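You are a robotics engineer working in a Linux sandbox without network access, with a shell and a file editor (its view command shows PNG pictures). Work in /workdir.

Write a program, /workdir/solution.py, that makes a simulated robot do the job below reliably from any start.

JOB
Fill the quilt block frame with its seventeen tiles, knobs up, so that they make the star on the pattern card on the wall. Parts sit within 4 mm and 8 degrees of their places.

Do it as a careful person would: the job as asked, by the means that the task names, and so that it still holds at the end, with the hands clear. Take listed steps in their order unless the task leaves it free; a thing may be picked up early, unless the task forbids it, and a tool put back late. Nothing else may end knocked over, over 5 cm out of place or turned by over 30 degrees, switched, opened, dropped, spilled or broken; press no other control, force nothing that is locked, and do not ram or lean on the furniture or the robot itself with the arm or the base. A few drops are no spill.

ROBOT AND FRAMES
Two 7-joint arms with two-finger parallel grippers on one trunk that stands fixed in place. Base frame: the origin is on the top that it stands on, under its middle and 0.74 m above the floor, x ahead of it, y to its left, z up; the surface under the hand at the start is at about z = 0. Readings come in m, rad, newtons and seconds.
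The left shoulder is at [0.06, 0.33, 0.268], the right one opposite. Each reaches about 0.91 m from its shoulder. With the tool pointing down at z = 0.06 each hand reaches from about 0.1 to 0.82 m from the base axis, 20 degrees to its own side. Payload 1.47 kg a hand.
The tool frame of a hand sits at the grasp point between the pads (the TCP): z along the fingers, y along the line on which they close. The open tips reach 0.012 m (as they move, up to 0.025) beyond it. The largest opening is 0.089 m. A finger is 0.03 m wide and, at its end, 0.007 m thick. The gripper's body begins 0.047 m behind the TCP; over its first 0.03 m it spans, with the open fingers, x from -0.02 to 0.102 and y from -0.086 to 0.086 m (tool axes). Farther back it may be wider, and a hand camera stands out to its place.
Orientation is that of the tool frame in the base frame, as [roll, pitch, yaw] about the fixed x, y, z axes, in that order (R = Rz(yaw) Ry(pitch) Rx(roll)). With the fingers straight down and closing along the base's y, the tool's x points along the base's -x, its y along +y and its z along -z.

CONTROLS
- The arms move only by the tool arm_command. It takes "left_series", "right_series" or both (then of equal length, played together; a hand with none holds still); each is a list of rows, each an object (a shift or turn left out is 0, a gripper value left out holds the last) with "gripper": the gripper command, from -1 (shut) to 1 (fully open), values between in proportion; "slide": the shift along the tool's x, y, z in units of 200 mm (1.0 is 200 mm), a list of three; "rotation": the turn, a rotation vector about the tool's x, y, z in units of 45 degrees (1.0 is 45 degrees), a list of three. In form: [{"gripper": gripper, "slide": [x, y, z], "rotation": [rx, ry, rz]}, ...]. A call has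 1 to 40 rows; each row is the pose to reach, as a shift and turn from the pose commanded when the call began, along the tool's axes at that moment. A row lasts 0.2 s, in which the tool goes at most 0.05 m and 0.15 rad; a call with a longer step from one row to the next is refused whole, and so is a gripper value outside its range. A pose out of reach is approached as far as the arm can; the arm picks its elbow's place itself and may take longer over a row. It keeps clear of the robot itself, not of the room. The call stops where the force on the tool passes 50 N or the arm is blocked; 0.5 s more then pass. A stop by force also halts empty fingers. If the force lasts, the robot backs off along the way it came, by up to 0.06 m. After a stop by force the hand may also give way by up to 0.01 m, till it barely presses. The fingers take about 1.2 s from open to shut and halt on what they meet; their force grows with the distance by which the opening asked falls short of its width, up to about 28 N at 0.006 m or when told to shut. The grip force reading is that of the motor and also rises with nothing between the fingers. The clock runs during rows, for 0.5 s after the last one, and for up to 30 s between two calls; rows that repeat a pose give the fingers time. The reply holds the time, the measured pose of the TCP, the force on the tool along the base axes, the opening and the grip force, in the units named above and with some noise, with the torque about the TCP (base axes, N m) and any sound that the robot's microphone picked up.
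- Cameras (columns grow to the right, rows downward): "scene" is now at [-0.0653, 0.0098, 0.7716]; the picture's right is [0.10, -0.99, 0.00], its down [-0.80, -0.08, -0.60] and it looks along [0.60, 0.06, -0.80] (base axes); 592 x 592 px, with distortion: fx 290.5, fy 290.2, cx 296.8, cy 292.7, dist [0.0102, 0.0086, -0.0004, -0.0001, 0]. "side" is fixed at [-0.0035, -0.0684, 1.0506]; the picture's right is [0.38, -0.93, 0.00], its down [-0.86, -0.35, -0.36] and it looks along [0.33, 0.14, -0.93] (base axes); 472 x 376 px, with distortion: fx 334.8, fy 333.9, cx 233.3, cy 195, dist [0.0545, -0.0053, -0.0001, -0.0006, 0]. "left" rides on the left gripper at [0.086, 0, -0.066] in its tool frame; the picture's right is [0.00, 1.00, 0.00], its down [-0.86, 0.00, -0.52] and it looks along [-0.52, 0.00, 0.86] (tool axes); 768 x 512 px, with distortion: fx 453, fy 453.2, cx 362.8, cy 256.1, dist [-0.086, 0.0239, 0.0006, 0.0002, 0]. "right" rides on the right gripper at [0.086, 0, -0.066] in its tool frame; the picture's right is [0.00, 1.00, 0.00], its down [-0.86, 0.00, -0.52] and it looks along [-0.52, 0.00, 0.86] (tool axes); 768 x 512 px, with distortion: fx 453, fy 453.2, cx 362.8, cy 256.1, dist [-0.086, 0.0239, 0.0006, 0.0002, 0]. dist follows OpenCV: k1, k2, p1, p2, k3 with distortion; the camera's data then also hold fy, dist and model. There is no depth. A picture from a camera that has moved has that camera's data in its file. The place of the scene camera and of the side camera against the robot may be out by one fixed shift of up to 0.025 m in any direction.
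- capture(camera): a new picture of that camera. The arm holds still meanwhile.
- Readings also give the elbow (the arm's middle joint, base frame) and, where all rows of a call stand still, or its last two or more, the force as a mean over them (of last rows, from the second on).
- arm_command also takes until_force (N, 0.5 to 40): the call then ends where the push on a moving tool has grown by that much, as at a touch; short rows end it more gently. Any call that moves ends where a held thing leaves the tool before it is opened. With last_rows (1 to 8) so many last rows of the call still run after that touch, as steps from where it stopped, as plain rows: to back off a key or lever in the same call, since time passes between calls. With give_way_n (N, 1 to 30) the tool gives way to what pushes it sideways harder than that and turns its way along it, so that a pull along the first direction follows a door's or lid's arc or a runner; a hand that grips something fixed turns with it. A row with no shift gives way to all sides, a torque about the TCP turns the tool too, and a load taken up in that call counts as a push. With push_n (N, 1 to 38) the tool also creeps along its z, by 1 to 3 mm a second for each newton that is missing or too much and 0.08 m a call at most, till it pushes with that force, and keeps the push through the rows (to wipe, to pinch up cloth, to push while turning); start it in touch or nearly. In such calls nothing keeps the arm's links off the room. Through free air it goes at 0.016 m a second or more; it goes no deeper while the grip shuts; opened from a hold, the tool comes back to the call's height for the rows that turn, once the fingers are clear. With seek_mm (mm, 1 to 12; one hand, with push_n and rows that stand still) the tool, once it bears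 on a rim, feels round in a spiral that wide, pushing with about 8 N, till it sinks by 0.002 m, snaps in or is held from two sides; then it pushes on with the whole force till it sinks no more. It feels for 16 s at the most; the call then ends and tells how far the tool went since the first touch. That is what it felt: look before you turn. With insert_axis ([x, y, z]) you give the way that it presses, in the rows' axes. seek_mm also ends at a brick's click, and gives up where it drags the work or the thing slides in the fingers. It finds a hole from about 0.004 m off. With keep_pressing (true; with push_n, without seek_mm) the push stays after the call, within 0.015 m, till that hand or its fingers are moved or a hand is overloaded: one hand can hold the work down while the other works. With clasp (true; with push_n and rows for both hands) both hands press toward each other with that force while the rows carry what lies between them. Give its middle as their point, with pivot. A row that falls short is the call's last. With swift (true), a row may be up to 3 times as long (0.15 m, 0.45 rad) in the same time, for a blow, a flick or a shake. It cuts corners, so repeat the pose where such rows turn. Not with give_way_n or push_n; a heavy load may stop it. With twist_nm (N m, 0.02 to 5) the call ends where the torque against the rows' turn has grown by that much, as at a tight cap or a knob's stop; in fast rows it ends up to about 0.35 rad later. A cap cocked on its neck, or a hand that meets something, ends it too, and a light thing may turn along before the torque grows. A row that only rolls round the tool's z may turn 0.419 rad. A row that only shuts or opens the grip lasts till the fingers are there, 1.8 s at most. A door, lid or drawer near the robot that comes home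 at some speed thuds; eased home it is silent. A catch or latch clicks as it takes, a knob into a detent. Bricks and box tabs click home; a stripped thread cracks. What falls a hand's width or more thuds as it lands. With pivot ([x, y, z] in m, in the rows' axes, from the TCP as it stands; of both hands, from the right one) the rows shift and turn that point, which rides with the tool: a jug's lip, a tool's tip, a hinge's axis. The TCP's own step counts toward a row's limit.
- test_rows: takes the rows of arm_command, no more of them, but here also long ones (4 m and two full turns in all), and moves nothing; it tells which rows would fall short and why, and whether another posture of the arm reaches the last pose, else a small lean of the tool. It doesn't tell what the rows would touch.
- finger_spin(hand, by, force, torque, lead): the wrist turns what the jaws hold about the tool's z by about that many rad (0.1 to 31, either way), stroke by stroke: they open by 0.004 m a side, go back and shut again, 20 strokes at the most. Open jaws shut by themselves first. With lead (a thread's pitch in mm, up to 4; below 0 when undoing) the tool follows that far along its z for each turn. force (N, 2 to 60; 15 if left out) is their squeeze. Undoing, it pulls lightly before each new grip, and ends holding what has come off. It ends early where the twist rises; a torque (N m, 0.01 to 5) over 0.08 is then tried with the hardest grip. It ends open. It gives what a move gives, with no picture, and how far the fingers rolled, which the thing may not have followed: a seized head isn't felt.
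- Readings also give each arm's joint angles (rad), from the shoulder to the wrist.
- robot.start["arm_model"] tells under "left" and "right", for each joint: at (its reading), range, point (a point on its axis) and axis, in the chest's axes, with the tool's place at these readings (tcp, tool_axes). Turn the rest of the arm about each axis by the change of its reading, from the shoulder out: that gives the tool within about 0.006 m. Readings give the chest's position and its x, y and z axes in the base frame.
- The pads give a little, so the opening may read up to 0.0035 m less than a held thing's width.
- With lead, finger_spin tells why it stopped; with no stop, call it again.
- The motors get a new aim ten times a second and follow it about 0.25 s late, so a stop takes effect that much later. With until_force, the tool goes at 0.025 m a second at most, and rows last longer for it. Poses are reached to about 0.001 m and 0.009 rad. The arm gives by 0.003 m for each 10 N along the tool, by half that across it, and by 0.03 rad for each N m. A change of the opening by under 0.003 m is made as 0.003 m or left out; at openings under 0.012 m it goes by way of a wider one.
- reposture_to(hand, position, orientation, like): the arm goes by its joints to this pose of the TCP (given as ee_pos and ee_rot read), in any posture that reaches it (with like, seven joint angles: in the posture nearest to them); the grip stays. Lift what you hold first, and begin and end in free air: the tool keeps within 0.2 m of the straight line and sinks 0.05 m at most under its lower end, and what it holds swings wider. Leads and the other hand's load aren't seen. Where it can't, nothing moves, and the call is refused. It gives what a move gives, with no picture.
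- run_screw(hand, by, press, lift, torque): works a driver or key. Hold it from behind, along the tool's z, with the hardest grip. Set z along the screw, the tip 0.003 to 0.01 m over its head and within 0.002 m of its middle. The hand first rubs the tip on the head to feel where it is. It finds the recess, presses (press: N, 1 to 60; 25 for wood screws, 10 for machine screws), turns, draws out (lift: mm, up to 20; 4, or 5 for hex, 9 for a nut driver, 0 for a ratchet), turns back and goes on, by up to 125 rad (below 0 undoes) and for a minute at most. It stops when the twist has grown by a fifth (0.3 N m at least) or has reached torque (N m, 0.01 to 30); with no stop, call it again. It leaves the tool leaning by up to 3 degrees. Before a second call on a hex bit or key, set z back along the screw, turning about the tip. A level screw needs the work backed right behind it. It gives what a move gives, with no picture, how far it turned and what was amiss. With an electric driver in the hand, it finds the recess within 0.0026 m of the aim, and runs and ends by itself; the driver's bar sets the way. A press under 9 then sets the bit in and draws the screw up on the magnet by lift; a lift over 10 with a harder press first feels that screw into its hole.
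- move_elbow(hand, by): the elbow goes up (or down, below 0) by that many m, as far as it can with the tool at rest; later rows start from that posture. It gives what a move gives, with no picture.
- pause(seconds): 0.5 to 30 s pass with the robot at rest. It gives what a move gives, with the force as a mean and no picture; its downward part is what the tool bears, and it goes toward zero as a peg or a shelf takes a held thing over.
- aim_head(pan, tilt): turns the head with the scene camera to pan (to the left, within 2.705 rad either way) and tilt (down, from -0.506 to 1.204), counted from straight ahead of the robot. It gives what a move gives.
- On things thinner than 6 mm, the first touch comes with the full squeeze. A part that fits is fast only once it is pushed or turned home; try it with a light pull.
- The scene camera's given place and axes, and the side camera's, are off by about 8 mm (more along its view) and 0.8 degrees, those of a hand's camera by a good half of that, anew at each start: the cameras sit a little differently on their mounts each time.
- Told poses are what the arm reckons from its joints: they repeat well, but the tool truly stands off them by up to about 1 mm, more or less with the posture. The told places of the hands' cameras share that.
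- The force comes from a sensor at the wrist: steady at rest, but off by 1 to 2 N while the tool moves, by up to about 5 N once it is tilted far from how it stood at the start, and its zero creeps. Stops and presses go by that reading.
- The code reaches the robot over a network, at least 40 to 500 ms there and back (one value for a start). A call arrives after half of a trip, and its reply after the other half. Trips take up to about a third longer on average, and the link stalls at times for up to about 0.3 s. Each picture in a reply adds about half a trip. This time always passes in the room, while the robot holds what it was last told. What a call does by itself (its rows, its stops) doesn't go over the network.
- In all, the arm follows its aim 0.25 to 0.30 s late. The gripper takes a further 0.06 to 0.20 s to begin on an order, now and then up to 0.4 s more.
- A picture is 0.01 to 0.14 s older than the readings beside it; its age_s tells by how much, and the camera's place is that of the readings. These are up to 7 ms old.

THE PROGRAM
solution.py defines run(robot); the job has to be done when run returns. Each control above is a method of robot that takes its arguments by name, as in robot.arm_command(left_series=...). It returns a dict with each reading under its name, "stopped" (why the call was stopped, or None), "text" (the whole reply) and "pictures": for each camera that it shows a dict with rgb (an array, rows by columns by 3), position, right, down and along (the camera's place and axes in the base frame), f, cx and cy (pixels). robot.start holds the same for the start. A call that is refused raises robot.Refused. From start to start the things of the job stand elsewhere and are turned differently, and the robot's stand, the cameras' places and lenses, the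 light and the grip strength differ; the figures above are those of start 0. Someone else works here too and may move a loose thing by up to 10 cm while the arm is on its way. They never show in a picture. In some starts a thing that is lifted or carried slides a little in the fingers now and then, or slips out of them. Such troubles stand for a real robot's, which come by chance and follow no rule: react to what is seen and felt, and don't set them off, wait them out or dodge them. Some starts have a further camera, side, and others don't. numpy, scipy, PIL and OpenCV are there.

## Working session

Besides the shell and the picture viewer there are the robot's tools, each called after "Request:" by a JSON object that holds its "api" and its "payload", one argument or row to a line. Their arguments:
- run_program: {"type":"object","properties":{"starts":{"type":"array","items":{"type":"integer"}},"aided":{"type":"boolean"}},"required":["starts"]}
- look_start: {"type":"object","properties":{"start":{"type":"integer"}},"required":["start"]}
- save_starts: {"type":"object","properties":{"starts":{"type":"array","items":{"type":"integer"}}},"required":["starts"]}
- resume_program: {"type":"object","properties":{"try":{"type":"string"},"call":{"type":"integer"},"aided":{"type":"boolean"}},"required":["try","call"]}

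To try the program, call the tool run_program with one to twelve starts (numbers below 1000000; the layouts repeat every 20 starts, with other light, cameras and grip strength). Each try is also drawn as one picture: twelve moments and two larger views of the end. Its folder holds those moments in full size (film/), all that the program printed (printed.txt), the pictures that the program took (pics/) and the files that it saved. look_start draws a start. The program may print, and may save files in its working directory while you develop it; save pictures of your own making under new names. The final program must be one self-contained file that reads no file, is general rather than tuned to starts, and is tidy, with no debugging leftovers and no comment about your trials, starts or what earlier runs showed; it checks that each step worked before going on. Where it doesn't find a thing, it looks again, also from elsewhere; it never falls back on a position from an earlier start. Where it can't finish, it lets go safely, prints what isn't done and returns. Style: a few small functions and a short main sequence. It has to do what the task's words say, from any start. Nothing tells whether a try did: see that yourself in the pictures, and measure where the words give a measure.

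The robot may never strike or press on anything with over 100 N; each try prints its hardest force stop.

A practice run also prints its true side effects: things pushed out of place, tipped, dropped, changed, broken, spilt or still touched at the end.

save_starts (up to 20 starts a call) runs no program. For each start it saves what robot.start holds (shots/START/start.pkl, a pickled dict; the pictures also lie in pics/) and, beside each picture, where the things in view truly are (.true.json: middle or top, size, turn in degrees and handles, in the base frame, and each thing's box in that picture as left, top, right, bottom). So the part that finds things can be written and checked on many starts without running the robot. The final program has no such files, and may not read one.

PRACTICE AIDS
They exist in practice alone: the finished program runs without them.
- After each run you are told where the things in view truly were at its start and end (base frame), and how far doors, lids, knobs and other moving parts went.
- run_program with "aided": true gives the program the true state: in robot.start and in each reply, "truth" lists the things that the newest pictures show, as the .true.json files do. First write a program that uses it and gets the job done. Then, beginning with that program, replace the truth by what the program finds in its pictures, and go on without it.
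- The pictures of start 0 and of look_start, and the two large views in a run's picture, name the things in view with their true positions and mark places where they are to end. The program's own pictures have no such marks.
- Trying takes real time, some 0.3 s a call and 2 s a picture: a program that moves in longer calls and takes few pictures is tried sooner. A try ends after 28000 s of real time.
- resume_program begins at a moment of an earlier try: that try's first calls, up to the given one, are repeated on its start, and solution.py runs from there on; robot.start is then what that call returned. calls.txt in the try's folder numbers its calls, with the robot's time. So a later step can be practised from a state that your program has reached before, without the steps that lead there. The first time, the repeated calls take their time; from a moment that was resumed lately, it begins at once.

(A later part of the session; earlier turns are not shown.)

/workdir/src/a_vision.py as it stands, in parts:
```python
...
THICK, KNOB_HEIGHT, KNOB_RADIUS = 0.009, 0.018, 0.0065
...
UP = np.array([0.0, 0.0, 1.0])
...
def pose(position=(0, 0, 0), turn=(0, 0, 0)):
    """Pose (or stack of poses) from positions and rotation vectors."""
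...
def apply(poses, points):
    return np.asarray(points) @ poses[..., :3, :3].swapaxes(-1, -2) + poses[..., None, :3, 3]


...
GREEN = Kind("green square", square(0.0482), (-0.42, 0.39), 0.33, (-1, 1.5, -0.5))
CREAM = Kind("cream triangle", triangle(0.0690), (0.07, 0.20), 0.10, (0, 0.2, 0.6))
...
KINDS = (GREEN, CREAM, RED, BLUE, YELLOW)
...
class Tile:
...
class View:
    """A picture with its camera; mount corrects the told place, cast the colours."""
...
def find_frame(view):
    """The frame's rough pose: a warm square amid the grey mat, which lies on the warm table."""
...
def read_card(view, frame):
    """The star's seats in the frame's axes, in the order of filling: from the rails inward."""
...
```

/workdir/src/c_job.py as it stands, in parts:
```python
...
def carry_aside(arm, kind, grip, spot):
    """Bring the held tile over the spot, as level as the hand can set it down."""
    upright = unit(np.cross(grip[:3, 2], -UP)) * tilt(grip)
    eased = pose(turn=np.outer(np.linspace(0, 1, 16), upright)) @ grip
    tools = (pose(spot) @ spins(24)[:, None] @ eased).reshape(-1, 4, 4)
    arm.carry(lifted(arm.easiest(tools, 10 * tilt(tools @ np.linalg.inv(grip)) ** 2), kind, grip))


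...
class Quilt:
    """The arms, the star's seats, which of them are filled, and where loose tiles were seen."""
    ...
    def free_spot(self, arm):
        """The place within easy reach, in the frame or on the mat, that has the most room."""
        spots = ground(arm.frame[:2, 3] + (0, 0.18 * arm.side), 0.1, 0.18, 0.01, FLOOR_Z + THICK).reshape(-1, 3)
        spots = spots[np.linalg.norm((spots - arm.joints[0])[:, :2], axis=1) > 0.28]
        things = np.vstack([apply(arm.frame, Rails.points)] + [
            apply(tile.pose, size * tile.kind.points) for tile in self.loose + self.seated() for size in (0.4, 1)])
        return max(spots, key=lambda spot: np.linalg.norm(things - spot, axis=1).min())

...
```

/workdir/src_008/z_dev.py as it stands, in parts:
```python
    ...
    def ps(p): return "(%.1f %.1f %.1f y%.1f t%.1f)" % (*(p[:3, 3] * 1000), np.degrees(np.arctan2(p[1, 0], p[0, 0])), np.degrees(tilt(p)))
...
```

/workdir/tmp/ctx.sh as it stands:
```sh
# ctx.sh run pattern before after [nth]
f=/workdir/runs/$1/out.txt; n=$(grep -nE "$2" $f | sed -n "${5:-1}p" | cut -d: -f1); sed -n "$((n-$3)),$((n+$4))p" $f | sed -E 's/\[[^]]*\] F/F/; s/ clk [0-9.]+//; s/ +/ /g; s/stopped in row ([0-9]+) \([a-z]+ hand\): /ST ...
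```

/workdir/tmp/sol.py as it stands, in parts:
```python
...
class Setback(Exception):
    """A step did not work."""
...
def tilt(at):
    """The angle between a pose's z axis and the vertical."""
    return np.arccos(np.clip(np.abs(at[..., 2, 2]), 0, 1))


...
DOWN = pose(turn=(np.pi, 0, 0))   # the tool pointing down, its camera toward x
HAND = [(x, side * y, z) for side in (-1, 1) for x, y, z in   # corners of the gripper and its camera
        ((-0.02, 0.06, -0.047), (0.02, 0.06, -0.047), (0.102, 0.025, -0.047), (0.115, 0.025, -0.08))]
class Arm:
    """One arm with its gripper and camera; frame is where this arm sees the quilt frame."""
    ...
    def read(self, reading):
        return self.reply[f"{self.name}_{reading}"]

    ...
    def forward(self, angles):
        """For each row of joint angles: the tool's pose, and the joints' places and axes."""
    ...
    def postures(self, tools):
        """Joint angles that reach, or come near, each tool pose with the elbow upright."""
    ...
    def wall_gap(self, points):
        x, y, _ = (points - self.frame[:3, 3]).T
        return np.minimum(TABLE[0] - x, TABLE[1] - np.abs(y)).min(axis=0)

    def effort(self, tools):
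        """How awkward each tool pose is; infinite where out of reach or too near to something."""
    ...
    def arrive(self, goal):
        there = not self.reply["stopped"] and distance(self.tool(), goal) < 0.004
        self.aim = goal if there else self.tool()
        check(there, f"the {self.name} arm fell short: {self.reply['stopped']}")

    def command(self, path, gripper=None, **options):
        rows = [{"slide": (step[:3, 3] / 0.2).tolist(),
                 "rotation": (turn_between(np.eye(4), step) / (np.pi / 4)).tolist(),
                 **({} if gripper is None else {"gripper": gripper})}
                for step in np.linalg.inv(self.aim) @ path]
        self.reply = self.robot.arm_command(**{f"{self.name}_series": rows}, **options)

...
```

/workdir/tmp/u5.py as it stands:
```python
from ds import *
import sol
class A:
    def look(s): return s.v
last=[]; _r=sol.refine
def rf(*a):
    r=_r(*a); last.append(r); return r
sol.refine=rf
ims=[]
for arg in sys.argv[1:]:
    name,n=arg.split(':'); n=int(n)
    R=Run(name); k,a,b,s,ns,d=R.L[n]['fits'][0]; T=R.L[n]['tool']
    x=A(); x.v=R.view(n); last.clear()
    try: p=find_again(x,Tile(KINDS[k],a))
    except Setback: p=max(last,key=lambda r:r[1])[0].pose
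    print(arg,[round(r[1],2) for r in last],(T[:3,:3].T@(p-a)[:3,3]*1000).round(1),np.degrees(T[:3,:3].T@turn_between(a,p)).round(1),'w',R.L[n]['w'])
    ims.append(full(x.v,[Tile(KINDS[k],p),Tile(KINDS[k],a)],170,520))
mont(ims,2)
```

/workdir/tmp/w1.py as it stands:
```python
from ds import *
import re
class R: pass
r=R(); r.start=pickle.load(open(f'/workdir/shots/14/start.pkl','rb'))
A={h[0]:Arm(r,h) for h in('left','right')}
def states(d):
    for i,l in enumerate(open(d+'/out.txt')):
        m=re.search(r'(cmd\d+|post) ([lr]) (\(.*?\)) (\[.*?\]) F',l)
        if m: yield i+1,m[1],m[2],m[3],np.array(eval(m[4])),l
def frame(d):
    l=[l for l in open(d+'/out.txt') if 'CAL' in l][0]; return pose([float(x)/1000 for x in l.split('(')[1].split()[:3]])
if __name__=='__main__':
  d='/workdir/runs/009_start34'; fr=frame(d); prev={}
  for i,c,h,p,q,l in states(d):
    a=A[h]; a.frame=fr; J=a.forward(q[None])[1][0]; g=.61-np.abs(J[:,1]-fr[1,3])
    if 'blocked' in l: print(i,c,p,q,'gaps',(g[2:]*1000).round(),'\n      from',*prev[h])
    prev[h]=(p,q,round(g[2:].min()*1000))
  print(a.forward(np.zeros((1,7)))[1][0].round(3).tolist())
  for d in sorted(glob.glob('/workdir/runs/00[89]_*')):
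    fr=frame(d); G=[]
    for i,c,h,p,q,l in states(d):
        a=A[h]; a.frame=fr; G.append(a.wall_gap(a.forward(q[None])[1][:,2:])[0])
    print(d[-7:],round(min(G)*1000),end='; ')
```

```bash
cd /workdir/tmp; cat > w2.py <<'E'
from w1 import *
for d in sorted(glob.glob('/workdir/runs/'+sys.argv[1])):
    fr=frame(d); prev={}
    for i,c,h,p,q,l in states(d):
        a=A[h]; a.frame=fr; g=a.wall_gap(a.forward(q[None])[1][:,2:])[0]
        if h in prev and i>6 and abs(q[2])>.1 and abs(q[2]-prev[h][1][2])>.1: print(d[-7:],i,c,h,prev[h][1],'>',q,round(g*1000))
        prev[h]=(p,q)
E
python3 w2.py '00[89]_*' | sed -E 's/ +/ /g' | head -40; sed -n '452,456p;637,641p' ../runs/009_start34/out.txt | sed -E 's/ +/ /g' | cut -c1-140
```

```text
_start1 7 post l [ 0.98 -0.08 0.09 2.22 0. 1.01 -1.51] > [ 0.75 -0.09 0.19 2.22 0.02 1. 1.5 ] 163
_start1 39 post l [ 0.62 0.56 0.01 1.2 -0.01 1.38 0.63] > [ 0.82 -0.09 0.15 2.08 0.02 1.16 0.96] 160
_start1 87 cmd15 r [ 0.22 -0.59 0.03 2.93 0. 1.09 -0.01] > [ 0.52 0.36 0.28 1.96 -0.27 1.12 -0.36] 327
_start1 107 cmd17 r [ 0.1 0.14 -0.04 2.29 -0.01 0.72 -0.13] > [ 0.56 -0.13 0.41 2.59 0.08 0.67 -0.14] 360
_start1 127 cmd19 r [-0.64 -0.46 -0.03 2.85 -0.05 0.95 -0.15] > [ 0.06 -0.39 0.56 2.75 0.33 0.95 0.08] 373
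_start1 147 cmd17 r [-0.56 -0.1 -0.06 2.57 0.01 0.68 0.02] > [-0.01 -0.07 0.44 2.52 0.04 0.68 0.13] 339
_start1 216 post l [-0.04 -0.16 -0.01 2.15 -0. 1.15 2.35] > [ 0.13 -0.04 0.17 2.02 0.01 1.16 2.3 ] 178
_start1 231 post r [-0.13 -0.15 0.01 2.14 0. 1.15 2.28] > [ 0.07 -0.05 0.21 2.04 0.01 1.16 2.28] 250
_start1 334 post l [ 0.96 0.13 -0.07 1.81 0.01 1.19 1.49] > [ 0.46 -0.02 -0.33 2. -0. 1.16 -1.36] 177
_start1 340 post l [ 0.73 0.55 -0.01 1.23 0. 1.36 -0.75] > [ 0.95 -0.03 0.16 2.01 0.01 1.16 -0.37] 173
_start1 403 cmd34 l [ 0.24 -0.52 0.02 2.91 0.07 0.84 0.44] > [ 0.84 0.19 0.33 2.24 -0.24 0.69 -1.8 ] 221
_start1 427 post l [-0.04 0.06 -0.02 1.91 0. 1.18 0.86] > [ 0.15 0.12 0.13 1.84 -0.02 1.19 1.21] 185
_start1 471 cmd40 l [-0.24 -0.27 0.02 2.71 0.21 0.74 2.24] > [ 0.53 0.62 0.65 1.72 -0.44 0.96 -0.23] 265
_start1 492 cmd26 r [ 0.17 -0.53 -0.02 2.94 0.01 0.73 -0.89] > [ 0.21 0.09 0.44 2.36 -0.05 0.7 1.22] 346
_start1 512 cmd21 r [-0.22 -0.63 -0.03 2.96 -0.02 1.09 0.03] > [0.27 0.05 0.47 2.39 0.3 0.9 0.79] 384
_start1 532 cmd18 r [-0.16 0.42 -0.01 1.83 -0.04 1.14 -0.29] > [ 0.4 -0.4 0.38 2.83 0.23 0.71 0.31] 336
_start1 553 cmd33 l [ 0.18 -0.09 -0.03 2.55 0.01 0.68 -1.16] > [ 0.91 0.53 0.11 1.71 -0.07 0.91 1.31] 297
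_start1 580 cmd25 r [ 0.12 -0.19 -0.01 2.67 0.01 0.65 -0.95] > [ 0.2 -0.02 0.33 2.49 0.01 0.68 1.04] 347
_start1 600 cmd34 r [-0.12 -0.56 -0.05 2.95 -0.07 0.77 -1.17] > [ 0.12 0.09 0.63 2.37 -0.08 0.7 1.34] 378
_start1 621 cmd17 l [0.21 0.02 0.07 2.44 0. 0.66 0.28] > [ 0.58 0.16 0.49 2.28 -0.12 0.72 -0.42] 206
_start1 642 cmd17 r [-0.33 -0.06 0.08 2.52 -0.01 0.67 0.31] > [ 0.34 -0.37 0.27 2.81 0.15 0.69 -0.56] 345
_start1 656 post l [ 0.15 -0.37 0.04 2.27 0.01 1.24 0.18] > [ 0.35 0.02 0.18 2.32 0. 0.8 -0.26] 182
_start1 663 cmd12 l [ 0.35 0.09 0.18 2.35 -0.02 0.7 -0.24] > [ 0.68 0.33 0.33 2.04 -0.15 0.79 0.31] 239
start13 13 post l [ 0.7 0.04 -0.02 2.26 -0. 0.84 -0.11] > [ 0.88 0.1 0.16 1.86 -0.02 1.18 0.25] 302
start13 104 cmd17 r [ 0.35 0.11 -0.03 2.31 0. 0.74 0.33] > [ 0.68 0.15 0.41 2.29 -0.09 0.72 -0.41] 308
start13 124 cmd15 r [-0.13 -0.65 -0.02 2.96 -0.03 1.11 -0.04] > [ 0.38 -0.03 0.46 2.44 0.12 1.01 0.23] 278
start13 144 cmd18 r [-0.3 -0.09 -0.04 2.56 0.04 0.68 -0.35] > [ 0.21 0.1 0.43 2.34 -0.06 0.71 0.42] 287
start13 165 cmd12 l [ 0.39 -0.38 0.01 2.83 0.01 0.69 -0.13] > [ 0.56 0.24 0.19 2.15 -0.07 0.75 0.27] 317
start13 206 cmd22 l [-0.05 -0.52 -0.02 2.94 -0.02 0.71 -0.58] > [ 0.39 -0.07 0.64 2.53 0.07 0.67 0.45] 272
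start13 226 cmd32 l [-0.3 -0.79 -0.01 3.01 -0.02 1.25 -0.11] > [0.32 0.24 0.51 2.26 0.65 0.62 1.33] 302
start13 247 cmd12 r [ 0.53 -0.35 0.02 2.81 -0. 0.67 0.29] > [ 0.67 0.27 0.14 2.11 -0.05 0.76 -0.46] 329
start13 267 cmd23 r [ 0.13 -0.03 0.01 2.5 0.02 0.69 -0.65] > [ 0.64 0.19 0.37 2.23 -0.1 0.74 0.82] 313
start13 280 post r [ 0.64 0.12 0.39 2.19 -0.06 0.84 0.8 ] > [ 0.03 0.01 -0.12 2.33 0.01 0.82 -0.04] 240
start13 287 cmd18 r [ 0.02 0.07 -0.12 2.37 0.02 0.7 -0.06] > [ 0.55 -0.12 0.4 2.58 0.07 0.67 0.11] 262
start13 308 cmd24 l [-0.37 -0.17 -0.01 2.65 0.02 0.65 -0.46] > [ 0.43 0.32 0.5 2.09 -0.22 0.79 0.8 ] 318
start13 329 cmd23 r [ 0.38 -0.1 0.01 2.57 0.01 0.67 -0.93] > [ 0.56 0.15 0.16 2.28 -0.04 0.72 1. ] 303
start13 349 cmd28 r [ 0.27 -0.51 -0.02 2.9 -0.07 0.82 -0.48] > [0.55 0.29 0.33 2.1 0.01 0.76 1.64] 324
start13 369 cmd25 r [-0.12 -0.2 -0.01 2.67 -0.04 0.68 0.7 ] > [ 0.23 -0.07 0.22 2.54 -0.01 0.67 0.09] 276
start13 388 post l [ 0.09 -0.15 0.02 2.15 0. 1.15 2.51] > [ 0.27 0.07 0.21 1.89 -0.01 1.18 2.49] 249
start13 401 post r [ 0.1 -0.15 0.02 2.14 0. 1.15 2.51] > [ 0.27 0.07 0.21 1.9 -0.02 1.17 2.49] 250
 533 
SETBACK the left arm can't reach there safely
 534 
SETBACK the left arm fell short: stopped (left hand): the arm was blocked; the commanded pose is now the measured one
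 537 post l (368.8 259.8 274.8 y-0.1 t0.2) [0.204, -0.552, 0.017, 2.41, 0.009, 1.286, 0.213] F [-1.0, 0.3, 1.1] w 0.0281 clk 495.0 
 712 
SETBACK the left arm can't reach there safely
 714 
SETBACK the left arm fell short: stopped (left hand): the arm was blocked (forearm on something outside); the commanded pose is now the meas
 716 post l (368.8 259.8 274.7 y0.2 t0.1) [0.209, -0.553, 0.012, 2.412, 0.007, 1.285, 0.22] F [-0.8, 0.3, 0.9] w 0.0281 clk 687.4 Traceback (most recent call last):
  File "/workdir/tmp/w2.py", line 6, in <module>
    if h in prev and i>6 and abs(q[2])>.1 and abs(q[2]-prev[h][1][2])>.1: print(d[-7:],i,c,h,prev[h][1],'>',q,round(g*1000))
                                                                          ~~~~~^^^^^^^^^^^^^^^^^^^^^^^^^^^^^^^^^^^^^^^^^^^^^
BrokenPipeError: [Errno 32] Broken pipe
```

```bash
cd /workdir/tmp; grep -n "blocked" ../runs/009_start34/calls.txt | cut -c1-200 | head -8; cat > w3.py <<'E'
from w1 import *
d='/workdir/runs/009_start34'; a=A['l']; a.frame=frame(d)
for q,tp in (([0.686,-0.644,-0.005,2.95,0.215,1.279,-2.513],(150,.7)),([0.89,-0.54,-0.01,2.87,0.09,1.31,-2.36],(135,.7))):
  a.aim=a.forward(np.array([q]))[0][0]
  grip=pose(KNOB_HEIGHT*UP,np.radians(tp[0])*UP)@DOWN@pose(turn=(0,tp[1],0))@pose(-.0135*UP)
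  def cmd(path,*x,**k):
    Q=a.postures(path); e=a.effort(path)
    for i in (0,1,4,10,20,30,len(path)-1): print(i,ps(path[i]),Q[i],round(e[i],1), (np.linalg.norm((apply(path[i],HAND)-a.joints[0])[:,:2],axis=1)*1000).min().round())
  a.command=cmd; a.arrive=lambda g:0
  carry_aside(a,CREAM,grip,np.array([.29,.06,.0263]))
E
python3 w3.py; sh ctx.sh 009_start31 "met something" 9 3;  python3 w2.py 009_start31 | awk '$NF<85'
```

```text
0 (145.7 190.5 109.3 y-171.3 t27.4) [ 0.67 -0.6   0.    2.93  0.27  1.23 -2.49] inf 119.0
1 (154.3 174.4 108.7 y-167.5 t27.4) [ 0.67 -0.55  0.    2.91  0.32  1.18 -2.46] inf 133.0
4 (186.9 130.4 107.1 y-155.0 t28.3) [ 0.65 -0.42  0.    2.84  0.49  1.05 -2.38] 0.8 179.0
10 (275.6 69.7 103.7 y-125.5 t31.7) [ 0.6  -0.19  0.    2.69  0.8   0.82 -2.2 ] 0.9 270.0
 [c 0.7 -0.9 y0.2 s1.00] 339 
PICK left cream triangle (194.0 308.2 10.5 y138.9 t23.3) seat (-0.0 -83.3 1.3 y-90.0 t0.0) grip (-3.3 0.0 28.6 y0.0 t17.2) (-3.3 0.0 28.6 y0.0 t17.2)
 341 post l (221.8 327.0 117.7 y132.6 t22.9) F [-0.1, 0.2, 0.4] w 0.0275 
 343 look 59
 343 refine cream 1 (194.0 308.2 10.5 y138.9 t23.3) -> (193.6 307.4 10.5 y139.0 t24.2) 0.76
 343 refine cream 1 (194.0 308.2 10.5 y138.9 t23.3) -> (194.1 307.3 8.7 y138.9 t26.9) 0.74
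 345 cmd3 l (209.0 321.1 60.8 y132.4 t23.4) F [0.1, 0.1, 0.3] w 0.0275 
 348 cmd9 l (206.0 319.0 51.5 y132.4 t23.4) F [-0.3, -0.2, 1.0] w 0.0275 STOP6 the force 
 348 
SETBACK the fingers met something over a cream triangle
 349 cmd1 l (206.1 319.1 51.5 y132.4 t23.4) F [-0.4, 0.0, 0.9] w 0.0275 
 351 cmd3 l (216.8 325.3 79.5 y132.5 t23.3) F [0.0, 0.1, 0.2] w 0.0275 
 352 cmd3 l (217.1 324.9 129.6 y132.5 t23.2) F [0.0, 0.0, 0.2] w 0.0275 Traceback (most recent call last):
  File "/workdir/tmp/w3.py", line 10, in <module>
    carry_aside(a,CREAM,grip,np.array([.29,.06,.0263]))
    ~~~~~~~~~~~^^^^^^^^^^^^^^^^^^^^^^^^^^^^^^^^^^^^^^^^
  File "/workdir/tmp/sol.py", line 655, in carry_aside
    arm.carry(lifted(arm.easiest(tools, 10 * tilt(tools @ np.linalg.inv(grip)) ** 2), kind, grip))
    ~~~~~~~~~^^^^^^^^^^^^^^^^^^^^^^^^^^^^^^^^^^^^^^^^^^^^^^^^^^^^^^^^^^^^^^^^^^^^^^^^^^^^^^^^^^^^^
  File "/workdir/tmp/sol.py", line 511, in carry
    self.command(path[1:])
    ~~~~~~~~~~~~^^^^^^^^^^
  File "/workdir/tmp/w3.py", line 8, in cmd
    for i in (0,1,4,10,20,30,len(path)-1): print(i,ps(path[i]),Q[i],round(e[i],1), (np.linalg.norm((apply(path[i],HAND)-a.joints[0])[:,:2],axis=1)*1000).min().round())
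                                                      ~~~~^^^
IndexError: index 20 is out of bounds for axis 0 with size 12
```

```bash
cd /workdir/tmp; sed -i 's/(150,.7)/(150,-.7)/; s/(135,.7)/(135,-.7)/' w3.py; python3 w3.py; python3 u5.py 009_start31:59 009_start34:57; python3 - <<'E'
from w1 import *
d='/workdir/runs/009_start31'; fr=frame(d)
for i,c,h,p,q,l in states(d):
    a=A[h]; a.frame=fr; g=a.wall_gap(a.forward(q[None])[1][:,2:])[0]
    if g<.085: print(i,c,p,q,round(g*1000))
E
grep -nE "SETBACK|PICK left cream" ../runs/009_start31/out.txt | sed -E 's/ +/ /g; s/seat \([^)]*\)//' | cut -c1-150
```

```text
0 (143.6 203.3 109.7 y-169.9 t27.6) [ 0.69 -0.6   0.    2.93  0.21  1.27 -2.43] inf 111.0
1 (149.1 199.4 109.6 y-164.9 t27.6) [ 0.69 -0.57  0.    2.9   0.21  1.25 -2.34] inf 117.0
4 (165.9 186.8 109.3 y-150.7 t27.7) [ 0.71 -0.46  0.    2.83  0.19  1.22 -2.08] 0.7 139.0
10 (199.8 158.4 108.6 y-125.5 t27.9) [ 0.75 -0.26  0.    2.67  0.15  1.2  -1.56] 0.6 185.0
20 (254.3 104.1 107.5 y-85.1 t28.6) [ 0.8   0.02  0.    2.38  0.08  1.24 -0.67] 0.5 280.0
3 cmd1 (265.3 -673.7 282.2 y180.0 t0.1) [-1.63 -0.31  0.53  2.15  0.16  1.26  1.97] 37
42:SETBACK the left arm can't reach there safely
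158:PICK left cream triangle (330.9 114.8 18.5 y-0.2 t0.6)  grip (0.0 0.0 27.0 y-45.0 t0.0) (0.0 0.0 27.0 y-45.0 t0.0)
178:PICK left cream triangle (255.6 114.8 18.2 y-0.0 t1.9)  grip (0.0 -1.0 27.7 y-90.0 t5.7) (0.0 -1.0 27.7 y-90.0 t5.7)
198:PICK left cream triangle (333.2 332.7 18.0 y75.6 t1.2)  grip (0.0 -0.0 27.0 y-150.0 t0.0) (0.0 -0.0 27.0 y-150.0 t0.0)
206:SETBACK the fingers missed the knob of a cream triangle
229:SETBACK the left arm can't reach there safely
259:PICK left cream triangle (289.3 291.6 18.5 y78.0 t1.1)  grip (-0.5 -0.8 27.7 y-120.0 t5.7) (-0.5 -0.8 27.7 y-120.0 t5.7)
279:PICK left cream triangle (194.0 308.2 10.5 y138.9 t23.3)  grip (-3.3 0.0 28.6 y0.0 t17.2) (-3.3 0.0 28.6 y0.0 t17.2)
287:SETBACK the fingers met something over a cream triangle
310:SETBACK the left arm can't reach there safely
339:PICK left cream triangle (191.9 308.5 16.9 y141.5 t10.6)  grip (-7.0 -1.9 30.7 y175.3 t29.8) (-7.0 -0.0 30.8 y180.0 t28.6)Traceback (most recent call last):
  File "/workdir/tmp/w3.py", line 10, in <module>
    carry_aside(a,CREAM,grip,np.array([.29,.06,.0263]))
    ~~~~~~~~~~~^^^^^^^^^^^^^^^^^^^^^^^^^^^^^^^^^^^^^^^^
  File "/workdir/tmp/sol.py", line 655, in carry_aside
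    arm.carry(lifted(arm.easiest(tools, 10 * tilt(tools @ np.linalg.inv(grip)) ** 2), kind, grip))
    ~~~~~~~~~^^^^^^^^^^^^^^^^^^^^^^^^^^^^^^^^^^^^^^^^^^^^^^^^^^^^^^^^^^^^^^^^^^^^^^^^^^^^^^^^^^^^^
  File "/workdir/tmp/sol.py", line 511, in carry
    self.command(path[1:])
    ~~~~~~~~~~~~^^^^^^^^^^
  File "/workdir/tmp/w3.py", line 8, in cmd
    for i in (0,1,4,10,20,30,len(path)-1): print(i,ps(path[i]),Q[i],round(e[i],1), (np.linalg.norm((apply(path[i],HAND)-a.joints[0])[:,:2],axis=1)*1000).min().round())
                                                      ~~~~^^^
IndexError: index 30 is out of bounds for axis 0 with size 29
Traceback (most recent call last):
  File "/workdir/tmp/u5.py", line 16, in <module>
    print(arg,[round(r[1],2) for r in last],(T[:3,:3].T@(p-a)[:3,3]*1000).round(1),np.degrees(T[:3,:3].T@turn_between(a,p)).round(1),'w',R.L[n]['w'])
                                                         ~^~
TypeError: unsupported operand type(s) for -: 'Tile' and 'float'
```

View /workdir/tmp/m0.png

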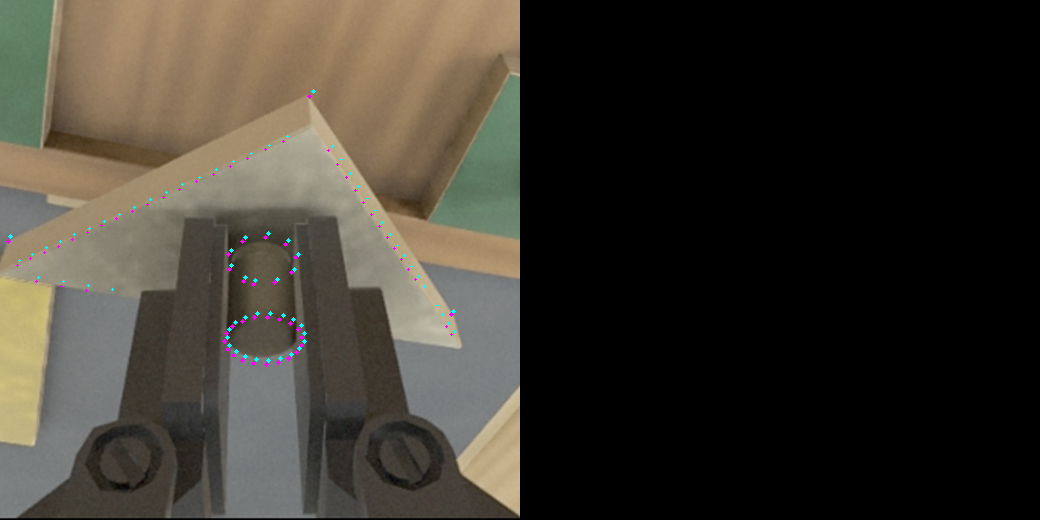

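```bash
cd /workdir/tmp; sed -i 's/try: p=find_again(x,Tile(KINDS\[k\],a))/try: p=find_again(x,Tile(KINDS[k],a)).pose/' u5.py; python3 u5.py 009_start31:59 009_start34:57; awk '$0 ~ / 3(0[6-9]|1[0-8])\./' ../runs/009_start34/calls.txt | cut -c1-220 | head; head -3 ../runs/009_start34/calls.txt | cut -c1-200;  grep SURVEY ../runs/009_start31/out.txt | grep -oE "c\(19[^)]*\)"
```

```text
009_start31:59 [np.float64(0.76), np.float64(0.74)] [-0.3 -0.8  0.3] [ 0.6 -0.7  0.4] w 0.0275
009_start34:57 [np.float64(1.0)] [-0.7  0.  -0.1] [ 0.6 -0.3 -0.7] w 0.0276
194 306.6 s arm_command
195 308.0 s arm_command
196 310.0 s arm_command
197 311.9 s arm_command
198 317.1 s arm_command
199 318.3 s arm_command
1 1.3 s aim_head
2 1.4 s capture
3 3.2 s arm_command
c(191.5 309.0 15.8 y142.0 t10.6)
c(194.0 308.2 10.5 y138.9 t23.3)
c(191.9 308.5 16.9 y141.5 t10.6)
```

View /workdir/tmp/m0.png

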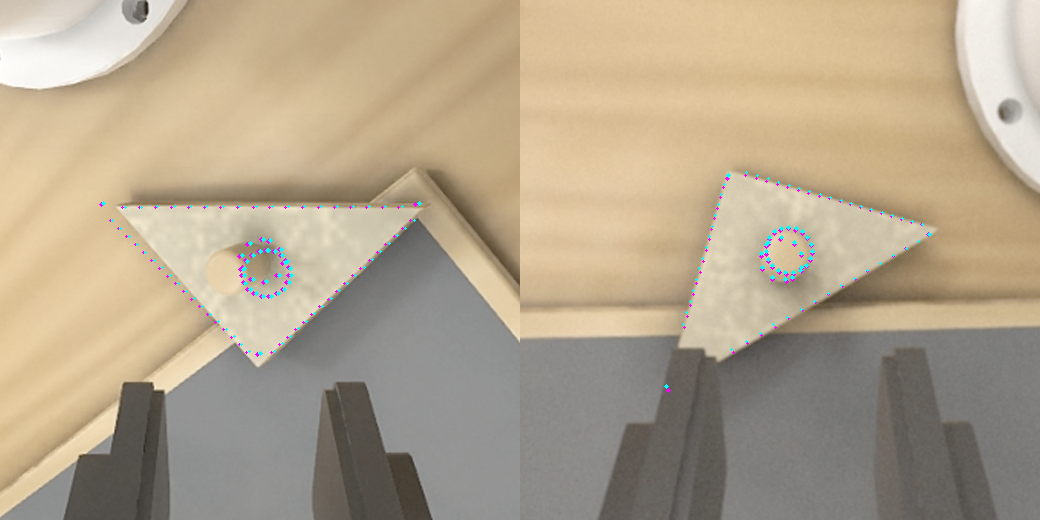

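```bash
cd /workdir; cat > tmp/probe1.py <<'E'

def run(robot):
    np.set_printoptions(precision=2, suppress=True, linewidth=200)
    a = Arm(robot, "left"); a.frame = pose((0.2896, -0.1002, 0.025))
    grip = pose(KNOB_HEIGHT*UP, np.radians(150)*UP) @ DOWN @ pose(turn=(0, -.7, 0)) @ pose(-.0135*UP)
    real = robot.arm_command
    class Fake:
        def arm_command(s, **k):
            rows = k["left_series"]
            for n in (len(rows), 10, 2):
                print(n, robot.test_rows(left_series=rows[:n])["text"][:330])
            raise Setback()
    for spot in ((.29, .06), (.29, -.1), (.2, .05), (.39, .2)):
        a.robot = Fake(); cm = a.carry
        def carry(g): print(spot, a.postures(np.array([a.aim, g]))[1], np.degrees(tilt(g)).round()); cm(g)
        a.carry = carry
        with suppress(Setback): carry_aside(a, CREAM, grip, np.array([*spot, .0263]))
        a.carry = cm
E
cat tmp/sol.py tmp/probe1.py > solution.py
```

```text
(no output)
```

Request:
{"api": "resume_program", "payload": {
  "try": "009_start34",
  "call": 196
}}

```text
start 34: the program ran to its end; ended at 311 s after 12 calls; force stops 0; side effects: quilt goose3 is still touched; picture: runs/010_start34/film.png
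truly, at the start (base frame, m): large square tile middle [0.385, 0.11, 0.023], turned -90.0 degrees; small square tile middle [0.425, -0.29, 0.023], turned -90.0 degrees; large triangle tile middle [0.296, 0.115, 0.023], turned -45.0 degrees; blue triangle tile middle [0.453, 0.279, 0.023], turned -41.0 degrees; red triangle tile middle [0.322, 0.361, 0.023], turned 48.0 degrees; small square tile middle [0.243, -0.53, 0.023], turned 88.0 degrees; large triangle tile middle [0.159, 0.113, 0.023], turned -173.0 degrees; blue triangle tile middle [0.423, -0.373, 0.023], turned -90.0 degrees; red triangle tile middle [0.347, -0.282, 0.023], turned 90.0 degrees; small square tile middle [0.164, -0.295, 0.023], turned -91.0 degrees; large triangle tile middle [0.259, 0.25, 0.023], turned 135.0 degrees; blue triangle tile middle [0.158, -0.477, 0.023], turned -118.0 degrees; red triangle tile middle [0.216, -0.37, 0.023], turned 8.0 degrees; small square tile middle [0.265, -0.46, 0.023], turned -90.0 degrees; large triangle tile middle [0.148, 0.216, 0.022], turned -16.0 degrees; blue triangle tile middle [0.438, -0.48, 0.023], turned -167.0 degrees
truly, at the end (base frame, m): large square tile middle [0.385, 0.11, 0.023], turned -90.0 degrees; small square tile middle [0.364, -0.025, 0.031], turned -90.0 degrees; large triangle tile middle [0.39, -0.1, 0.031], turned -45.0 degrees; blue triangle tile middle [0.453, 0.279, 0.023], turned -41.0 degrees; red triangle tile middle [0.322, 0.361, 0.023], turned 48.0 degrees; small square tile middle [0.214, -0.176, 0.031], turned -180.0 degrees; large triangle tile middle [0.29, 0.0, 0.031], turned 45.0 degrees; blue triangle tile middle [0.423, -0.373, 0.023], turned -90.0 degrees; red triangle tile middle [0.347, -0.282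, 0.023], turned 90.0 degrees; small square tile middle [0.365, -0.176, 0.031], turned -90.0 degrees; large triangle tile middle [0.259, 0.25, 0.023], turned 135.0 degrees; blue triangle tile middle [0.158, -0.477, 0.023], turned -118.0 degrees; red triangle tile middle [0.216, -0.37, 0.023], turned 8.0 degrees; small square tile middle [0.214, -0.025, 0.031], turned 0.0 degrees; large triangle tile middle [0.147, 0.218, 0.087], turned -17.0 degrees; blue triangle tile middle [0.438, -0.48, 0.023], turned -167.0 degrees
(0.29, 0.06) [0.85 0.21 0.   2.13 0.03 1.31 0.04] 29.0
29 every row is in reach
10 every row is in reach
2 every row is in reach
(0.29, -0.1) [1.07 0.63 0.   1.5  0.01 1.53 0.02] 29.0
31 every row is in reach
10 every row is in reach
2 every row is in reach
(0.2, 0.05) [1.09 0.09 0.   2.29 0.02 1.27 0.03] 29.0
31 every row is in reach
10 every row is in reach
2 every row is in reach
(0.39, 0.2) [0.35 0.21 0.   2.13 0.04 1.31 0.06] 29.0
31 every row is in reach
10 every row is in reach
2 every row is in reach
```

```bash
cd /workdir/tmp; cat > w3.py <<'E'
from w1 import *
d='/workdir/runs/009_start34'; a=A['l']; a.frame=frame(d)
l=[l for l in open(d+'/out.txt').read().split('\n')[:270] if 'SURVEY' in l][-1]
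K={k.name[0]:k for k in KINDS}
T=[Tile(K[m[0]],pose(np.float64(m[1:4])/1000,np.radians(float(m[4]))*UP)) for m in re.findall(r'(\w)\((\S+) (\S+) (\S+) y(\S+) t',l)]
L=pickle.load(open(f'/workdir/runs/005_start0/log.pkl','rb')); v=View(L[2]['pic']); seats=read_card(v,find_frame(v))
Q=Quilt(None); Q.arms=[a]; Q.seats=seats; Q.filled=seats[:6]; Q.loose=[t for t in T if t.kind not in(GREEN,CREAM) or t.pose[1,3]>.24]
spot=Q.free_spot(a); print(spot)
a.aim=a.forward(np.array([[0.686,-0.644,-0.005,2.95,0.215,1.279,-2.513]]))[0][0]
for p in (.7,-.7):
  grip=pose(KNOB_HEIGHT*UP,np.radians(150)*UP)@DOWN@pose(turn=(0,p,0))@pose(-.0135*UP); print(ps(grip))
  def cmd(path,*x,**k):
    Q=a.postures(path); e=a.effort(path)
    for i in (*range(0,len(path),8),len(path)-1): print(i,ps(path[i]),Q[i],round(e[i],1), (np.linalg.norm((apply(path[i],HAND)-a.joints[0])[:,:2],axis=1)*1000).min().round())
  a.command=cmd; a.arrive=lambda g:0
  carry_aside(a,CREAM,grip,spot)
E
python3 w3.py
```

```text
[0.24 0.11 0.03]
(7.5 -4.3 28.3 y150.0 t40.1)
0 (141.5 209.3 109.7 y-169.2 t26.7) [ 0.69 -0.64  0.    2.95  0.19  1.28 -2.4 ] inf 105.0
8 (171.5 218.6 108.3 y-131.6 t21.6) [ 0.81 -0.63  0.    2.93 -0.02  1.22 -1.47] inf 119.0
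16 (202.3 210.9 107.0 y-92.0 t20.8) [ 0.92 -0.59  0.    2.92 -0.22  1.13 -0.55] inf 143.0
24 (226.9 186.4 105.7 y-51.6 t23.6) [ 1.03 -0.55  0.    2.92 -0.42  1.02  0.37] inf 202.0
32 (238.8 148.4 104.4 y-19.9 t28.1) [ 1.14 -0.49  0.    2.92 -0.63  0.91  1.3 ] inf 204.0
39 (235.1 108.6 103.2 y15.0 t32.1) [ 1.24 -0.44  0.    2.92 -0.82  0.81  2.12] inf 211.0
(-7.5 4.3 28.3 y150.0 t40.1)
0 (141.8 204.7 109.7 y-169.9 t27.6) [ 0.69 -0.62  0.    2.93  0.21  1.27 -2.43] inf 109.0
8 (171.7 182.5 108.8 y-133.4 t27.8) [ 0.74 -0.41  0.    2.8   0.17  1.22 -1.73] 0.6 149.0
16 (201.4 155.2 107.9 y-101.9 t28.2) [ 0.79 -0.23  0.    2.64  0.11  1.21 -1.02] 0.5 195.0
24 (229.2 124.1 107.0 y-65.9 t29.0) [ 0.83 -0.07  0.    2.48  0.06  1.23 -0.3 ] 0.5 266.0
28 (241.9 107.5 106.6 y-45.0 t29.4) [0.86 0.01 0.   2.4  0.04 1.25 0.05] 0.5 293.0
```

```bash
cd /workdir; cat > tmp/probe1.py <<'E'

def run(robot):
    np.set_printoptions(precision=2, suppress=True, linewidth=200)
    a = Arm(robot, "left"); a.frame = pose((0.2896, -0.1002, 0.025))
    grip = pose(KNOB_HEIGHT*UP, np.radians(150)*UP) @ DOWN @ pose(turn=(0, .7, 0)) @ pose(-.0135*UP)
    P = []; cmd = a.command; arr = a.arrive
    a.command = P.append; a.arrive = lambda g: 0
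    carry_aside(a, CREAM, grip, np.array([.24, .11, .0263]))
    a.command, a.arrive = cmd, arr; path = P[0]
    class Fake:
        def arm_command(s, **k):
            print(robot.test_rows(**k)["text"][:600]); return robot.start
    a.robot = Fake(); a.command(path); a.robot = robot
    print(a.read("joint angles"), a.read("elbow"))
    for i, j in ((0, 1), (1, 4), (4, 8), (8, 12), (12, 18)):
        a.command(path[i:j]); print(j, a.read("joint angles"), a.read("elbow"), a.reply["stopped"], a.reply["clock"])
        if a.reply["stopped"]: break
        a.arrive(path[j-1])
E
cat tmp/sol.py tmp/probe1.py > solution.py
```

```text
(no output)
```

Request:
{"api": "resume_program", "payload": {
  "try": "009_start34",
  "call": 196
}}

```text
start 34: the program ran to its end; ended at 317 s after 6 calls; force stops 0; side effects: quilt goose3 is still touched; picture: runs/011_start34/film.png
truly, at the start (base frame, m): large square tile middle [0.385, 0.11, 0.023], turned -90.0 degrees; small square tile middle [0.425, -0.29, 0.023], turned -90.0 degrees; large triangle tile middle [0.296, 0.115, 0.023], turned -45.0 degrees; blue triangle tile middle [0.453, 0.279, 0.023], turned -41.0 degrees; red triangle tile middle [0.322, 0.361, 0.023], turned 48.0 degrees; small square tile middle [0.243, -0.53, 0.023], turned 88.0 degrees; large triangle tile middle [0.159, 0.113, 0.023], turned -173.0 degrees; blue triangle tile middle [0.423, -0.373, 0.023], turned -90.0 degrees; red triangle tile middle [0.347, -0.282, 0.023], turned 90.0 degrees; small square tile middle [0.164, -0.295, 0.023], turned -91.0 degrees; large triangle tile middle [0.259, 0.25, 0.023], turned 135.0 degrees; blue triangle tile middle [0.158, -0.477, 0.023], turned -118.0 degrees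; red triangle tile middle [0.216, -0.37, 0.023], turned 8.0 degrees; small square tile middle [0.265, -0.46, 0.023], turned -90.0 degrees; large triangle tile middle [0.148, 0.216, 0.022], turned -16.0 degrees; blue triangle tile middle [0.438, -0.48, 0.023], turned -167.0 degrees
truly, at the end (base frame, m): large square tile middle [0.385, 0.11, 0.023], turned -90.0 degrees; small square tile middle [0.364, -0.025, 0.031], turned -90.0 degrees; large triangle tile middle [0.39, -0.1, 0.031], turned -45.0 degrees; blue triangle tile middle [0.453, 0.279, 0.023], turned -41.0 degrees; small square tile middle [0.214, -0.176, 0.031], turned -180.0 degrees; large triangle tile middle [0.29, 0.0, 0.031], turned 45.0 degrees; blue triangle tile middle [0.423, -0.373, 0.023], turned -90.0 degrees; red triangle tile middle [0.347, -0.282, 0.023], turned 90.0 degrees; small square tile middle [0.365, -0.176, 0.031], turned -90.0 degrees; large triangle tile middle [0.259, 0.25, 0.023], turned 135.0 degrees; blue triangle tile middle [0.158, -0.477, 0.023], turned -118.0 degrees; red triangle tile middle [0.216, -0.37, 0.023], turned 8.0 degrees; small square tile middle [0.214, -0.025, 0.031], turned 0.0 degrees; large triangle tile middle [0.198, 0.231, 0.096], turned 63.0 degrees; blue triangle tile middle [0.438, -0.48, 0.023], turned -167.0 degrees; red triangle tile middle [0.346, -0.55, 0.023], turned -161.0 degrees
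left hand would fall short: row 37, 38, 39, 40 (row 37: joint 2, 7 at its end (1 is at the shoulder); short by 0.001 m and 0.768 rad; another posture of the arm reaches the last pose)
[0.686, -0.644, -0.005, 2.95, 0.215, 1.279, -2.513] [-0.0429, 0.4151, 0.5341]
1 [0.672, -0.642, 0.028, 2.944, 0.208, 1.278, -2.421] [-0.045, 0.4121, 0.534] None 310.9
4 [0.614, -0.646, 0.129, 2.936, 0.182, 1.269, -2.126] [-0.0542, 0.4019, 0.5329] None 312.2
8 [0.524, -0.654, 0.291, 2.927, 0.169, 1.241, -1.745] [-0.0672, 0.3859, 0.531] None 313.6
12 [0.452, -0.665, 0.431, 2.922, 0.155, 1.192, -1.361] [-0.0781, 0.373, 0.528] None 315.1
18 [0.354, -0.709, 0.642, 2.922, 0.173, 1.101, -0.803] [-0.1, 0.356, 0.5179] None 316.9
```

```bash
cd /workdir/tmp; export W=120; sh ctx.sh 009_start34 "SETBACK.*left the tool" 6 0 1;  sh ctx.sh 009_start34 "SETBACK.*left the tool" 6 0 3; sh ctx.sh 009_start29 "PICK left yellow" 0 45 | grep -vE "look|refine"| cut -c6-
```

```text
 687 refine cream 1 (130.8 232.0 16.2 y35.0 t12.3) -> (130.7 231.7 15.3 y35.0 t13.0) 1.00
 687 cmd3 l (144.8 220.4 70.1 y-179.1 t30.8) F [-0.8, 0.2, 1.3] w 0.0276 
 689 cmd9 l (134.5 227.9 48.3 y-179.1 t30.8) F [-0.4, 0.0, 1.1] w 0.0276 
 691 cmd1 l (134.5 228.0 48.8 y-179.1 t30.9) F [-0.9, 0.8, 3.3] w 0.0135 
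 693 cmd7 l (134.3 227.7 92.7 y-179.3 t30.4) F [0.0, 0.4, 1.3] w 0.0 STOP5 the held thing left the tool; the commanded p
 693 
SETBACK the left arm fell short: STOP5 the held thing left the tool; the commanded pose is now the measured one
 843 refine cream 1 (123.8 240.0 14.0 y28.1 t10.2) -> (124.2 240.0 13.4 y28.4 t11.0) 1.00
 844 cmd3 l (142.0 232.6 67.8 y-171.7 t32.2) F [-0.6, 0.3, 0.6] w 0.0281 
 846 cmd9 l (130.5 236.7 47.8 y-171.8 t32.1) F [-0.7, 0.4, 2.1] w 0.0281 STOP9 the force 
 848 cmd1 l (130.4 236.8 48.4 y-171.8 t32.2) F [-1.8, 0.2, 3.4] w 0.0133 
 850 cmd7 l (130.7 237.1 88.6 y-171.8 t32.0) F [-0.2, 0.5, 0.8] w 0.0 STOP5 the held thing left the tool; the commanded 
 850 
SETBACK the left arm fell short: STOP5 the held thing left the tool; the commanded pose is now the measured one
left yellow square (435.8 210.0 17.8 y-90.1 t0.2) seat (0.0 0.0 1.3 y0.0 t0.0) grip (-0.0 0.0 27.0 y60.0 t0.0) (-0.
post l (436.3 209.6 129.5 y-30.1 t0.1) F [-0.2, -0.1, -0.3] w 0.0276 
cmd3 l (436.0 209.8 70.5 y-30.1 t0.2) F [-0.2, -0.1, -0.4] w 0.0276 
cmd9 l (436.1 209.4 45.3 y-30.1 t0.2) F [-0.1, -0.2, -0.3] w 0.0276 
cmd1 l (436.0 209.4 45.3 y-30.1 t0.2) F [0.0, -0.2, -0.2] w 0.0127 
cmd6 l (435.6 208.7 97.5 y-30.1 t0.1) F [-0.1, -0.1, -1.2] w 0.0127 
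cmd13 l (340.0 -0.7 97.3 y-30.1 t0.2) F [-0.4, -0.3, -0.7] w 0.0127 
HELD (-0.0 -0.0 27.0 y60.0 t0.0) -> (0.4 0.7 26.4 y60.1 t0.3)
cmd1 l (340.2 0.4 96.3 y-30.1 t0.2) F [0.0, -0.1, -0.8] w 0.0127 
cmd17 l (340.4 -0.3 59.1 y-30.1 t0.1) F [-0.3, 0.1, 0.9] w 0.0127 STOP15 the force 
cmd4 l (340.5 -0.1 96.2 y-30.1 t0.2) F [-0.1, -0.1, -1.1] w 0.0127 
HELD (-0.0 -0.0 27.0 y60.0 t0.0) -> (0.0 0.0 26.2 y60.6 t4.2)
cmd1 l (340.5 -1.1 96.2 y-29.6 t4.2) F [0.0, 0.0, -0.9] w 0.0127 
cmd17 l (340.5 -1.1 61.3 y-29.6 t4.1) F [-0.3, -0.2, -0.8] w 0.0127 STOP15 the force 
cmd4 l (339.6 -0.8 96.4 y-29.6 t4.2) F [-0.1, -0.1, -0.9] w 0.0127 
HELD (-0.0 -0.0 27.0 y60.0 t0.0) -> (-0.1 -0.1 26.5 y61.1 t3.1)
cmd1 l (340.2 1.0 96.6 y-29.1 t3.5) F [-0.1, -0.1, -0.9] w 0.0127 
cmd17 l (340.3 0.5 58.9 y-29.1 t3.0) F [-0.3, 0.2, 0.0] w 0.0127 STOP15 the force 
cmd4 l (340.3 0.5 97.4 y-29.1 t3.1) F [0.0, -0.1, -0.9] w 0.0127 
HELD (-0.0 -0.0 27.0 y60.0 t0.0) -> (-0.3 0.0 26.4 y62.0 t7.2)
cmd1 l (336.6 2.0 96.9 y-28.2 t7.3) F [0.0, 0.0, -1.0] w 0.0127 
cmd17 l (337.3 1.8 60.9 y-28.2 t7.1) F [-0.3, 0.0, 0.5] w 0.0127 STOP15 the force 
cmd4 l (337.0 1.8 96.4 y-28.2 t7.2) F [0.0, 0.0, -1.0] w 0.0127 
HELD (-0.0 -0.0 27.0 y60.0 t0.0) -> (-0.4 0.0 26.5 y62.1 t8.8)
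cmd1 l (336.3 -0.0 95.9 y-28.3 t8.8) F [0.1, 0.1, -0.8] w 0.0127 
cmd17 l (337.2 -0.8 60.8 y-28.2 t9.0) F [-0.2, 0.0, -0.4] w 0.0127 STOP15 the force 
cmd4 l (336.1 0.3 96.6 y-28.2 t8.9) F [0.0, 0.5, -0.7] w 0.0127 

CK a yellow square won't go into its seat
cmd18 l (340.4 359.3 97.5 y-0.1 t0.1) F [0.1, -0.1, -0.9] w 0.0127 
cmd25 l (340.7 359.0 45.1 y-0.2 t0.1) F [-0.5, -0.5, 0.5] w 0.0127 STOP20 the force 
cmd1 l (340.7 359.0 45.0 y-0.2 t0.1) F [0.1, 0.0, -0.2] w 0.0281 
```

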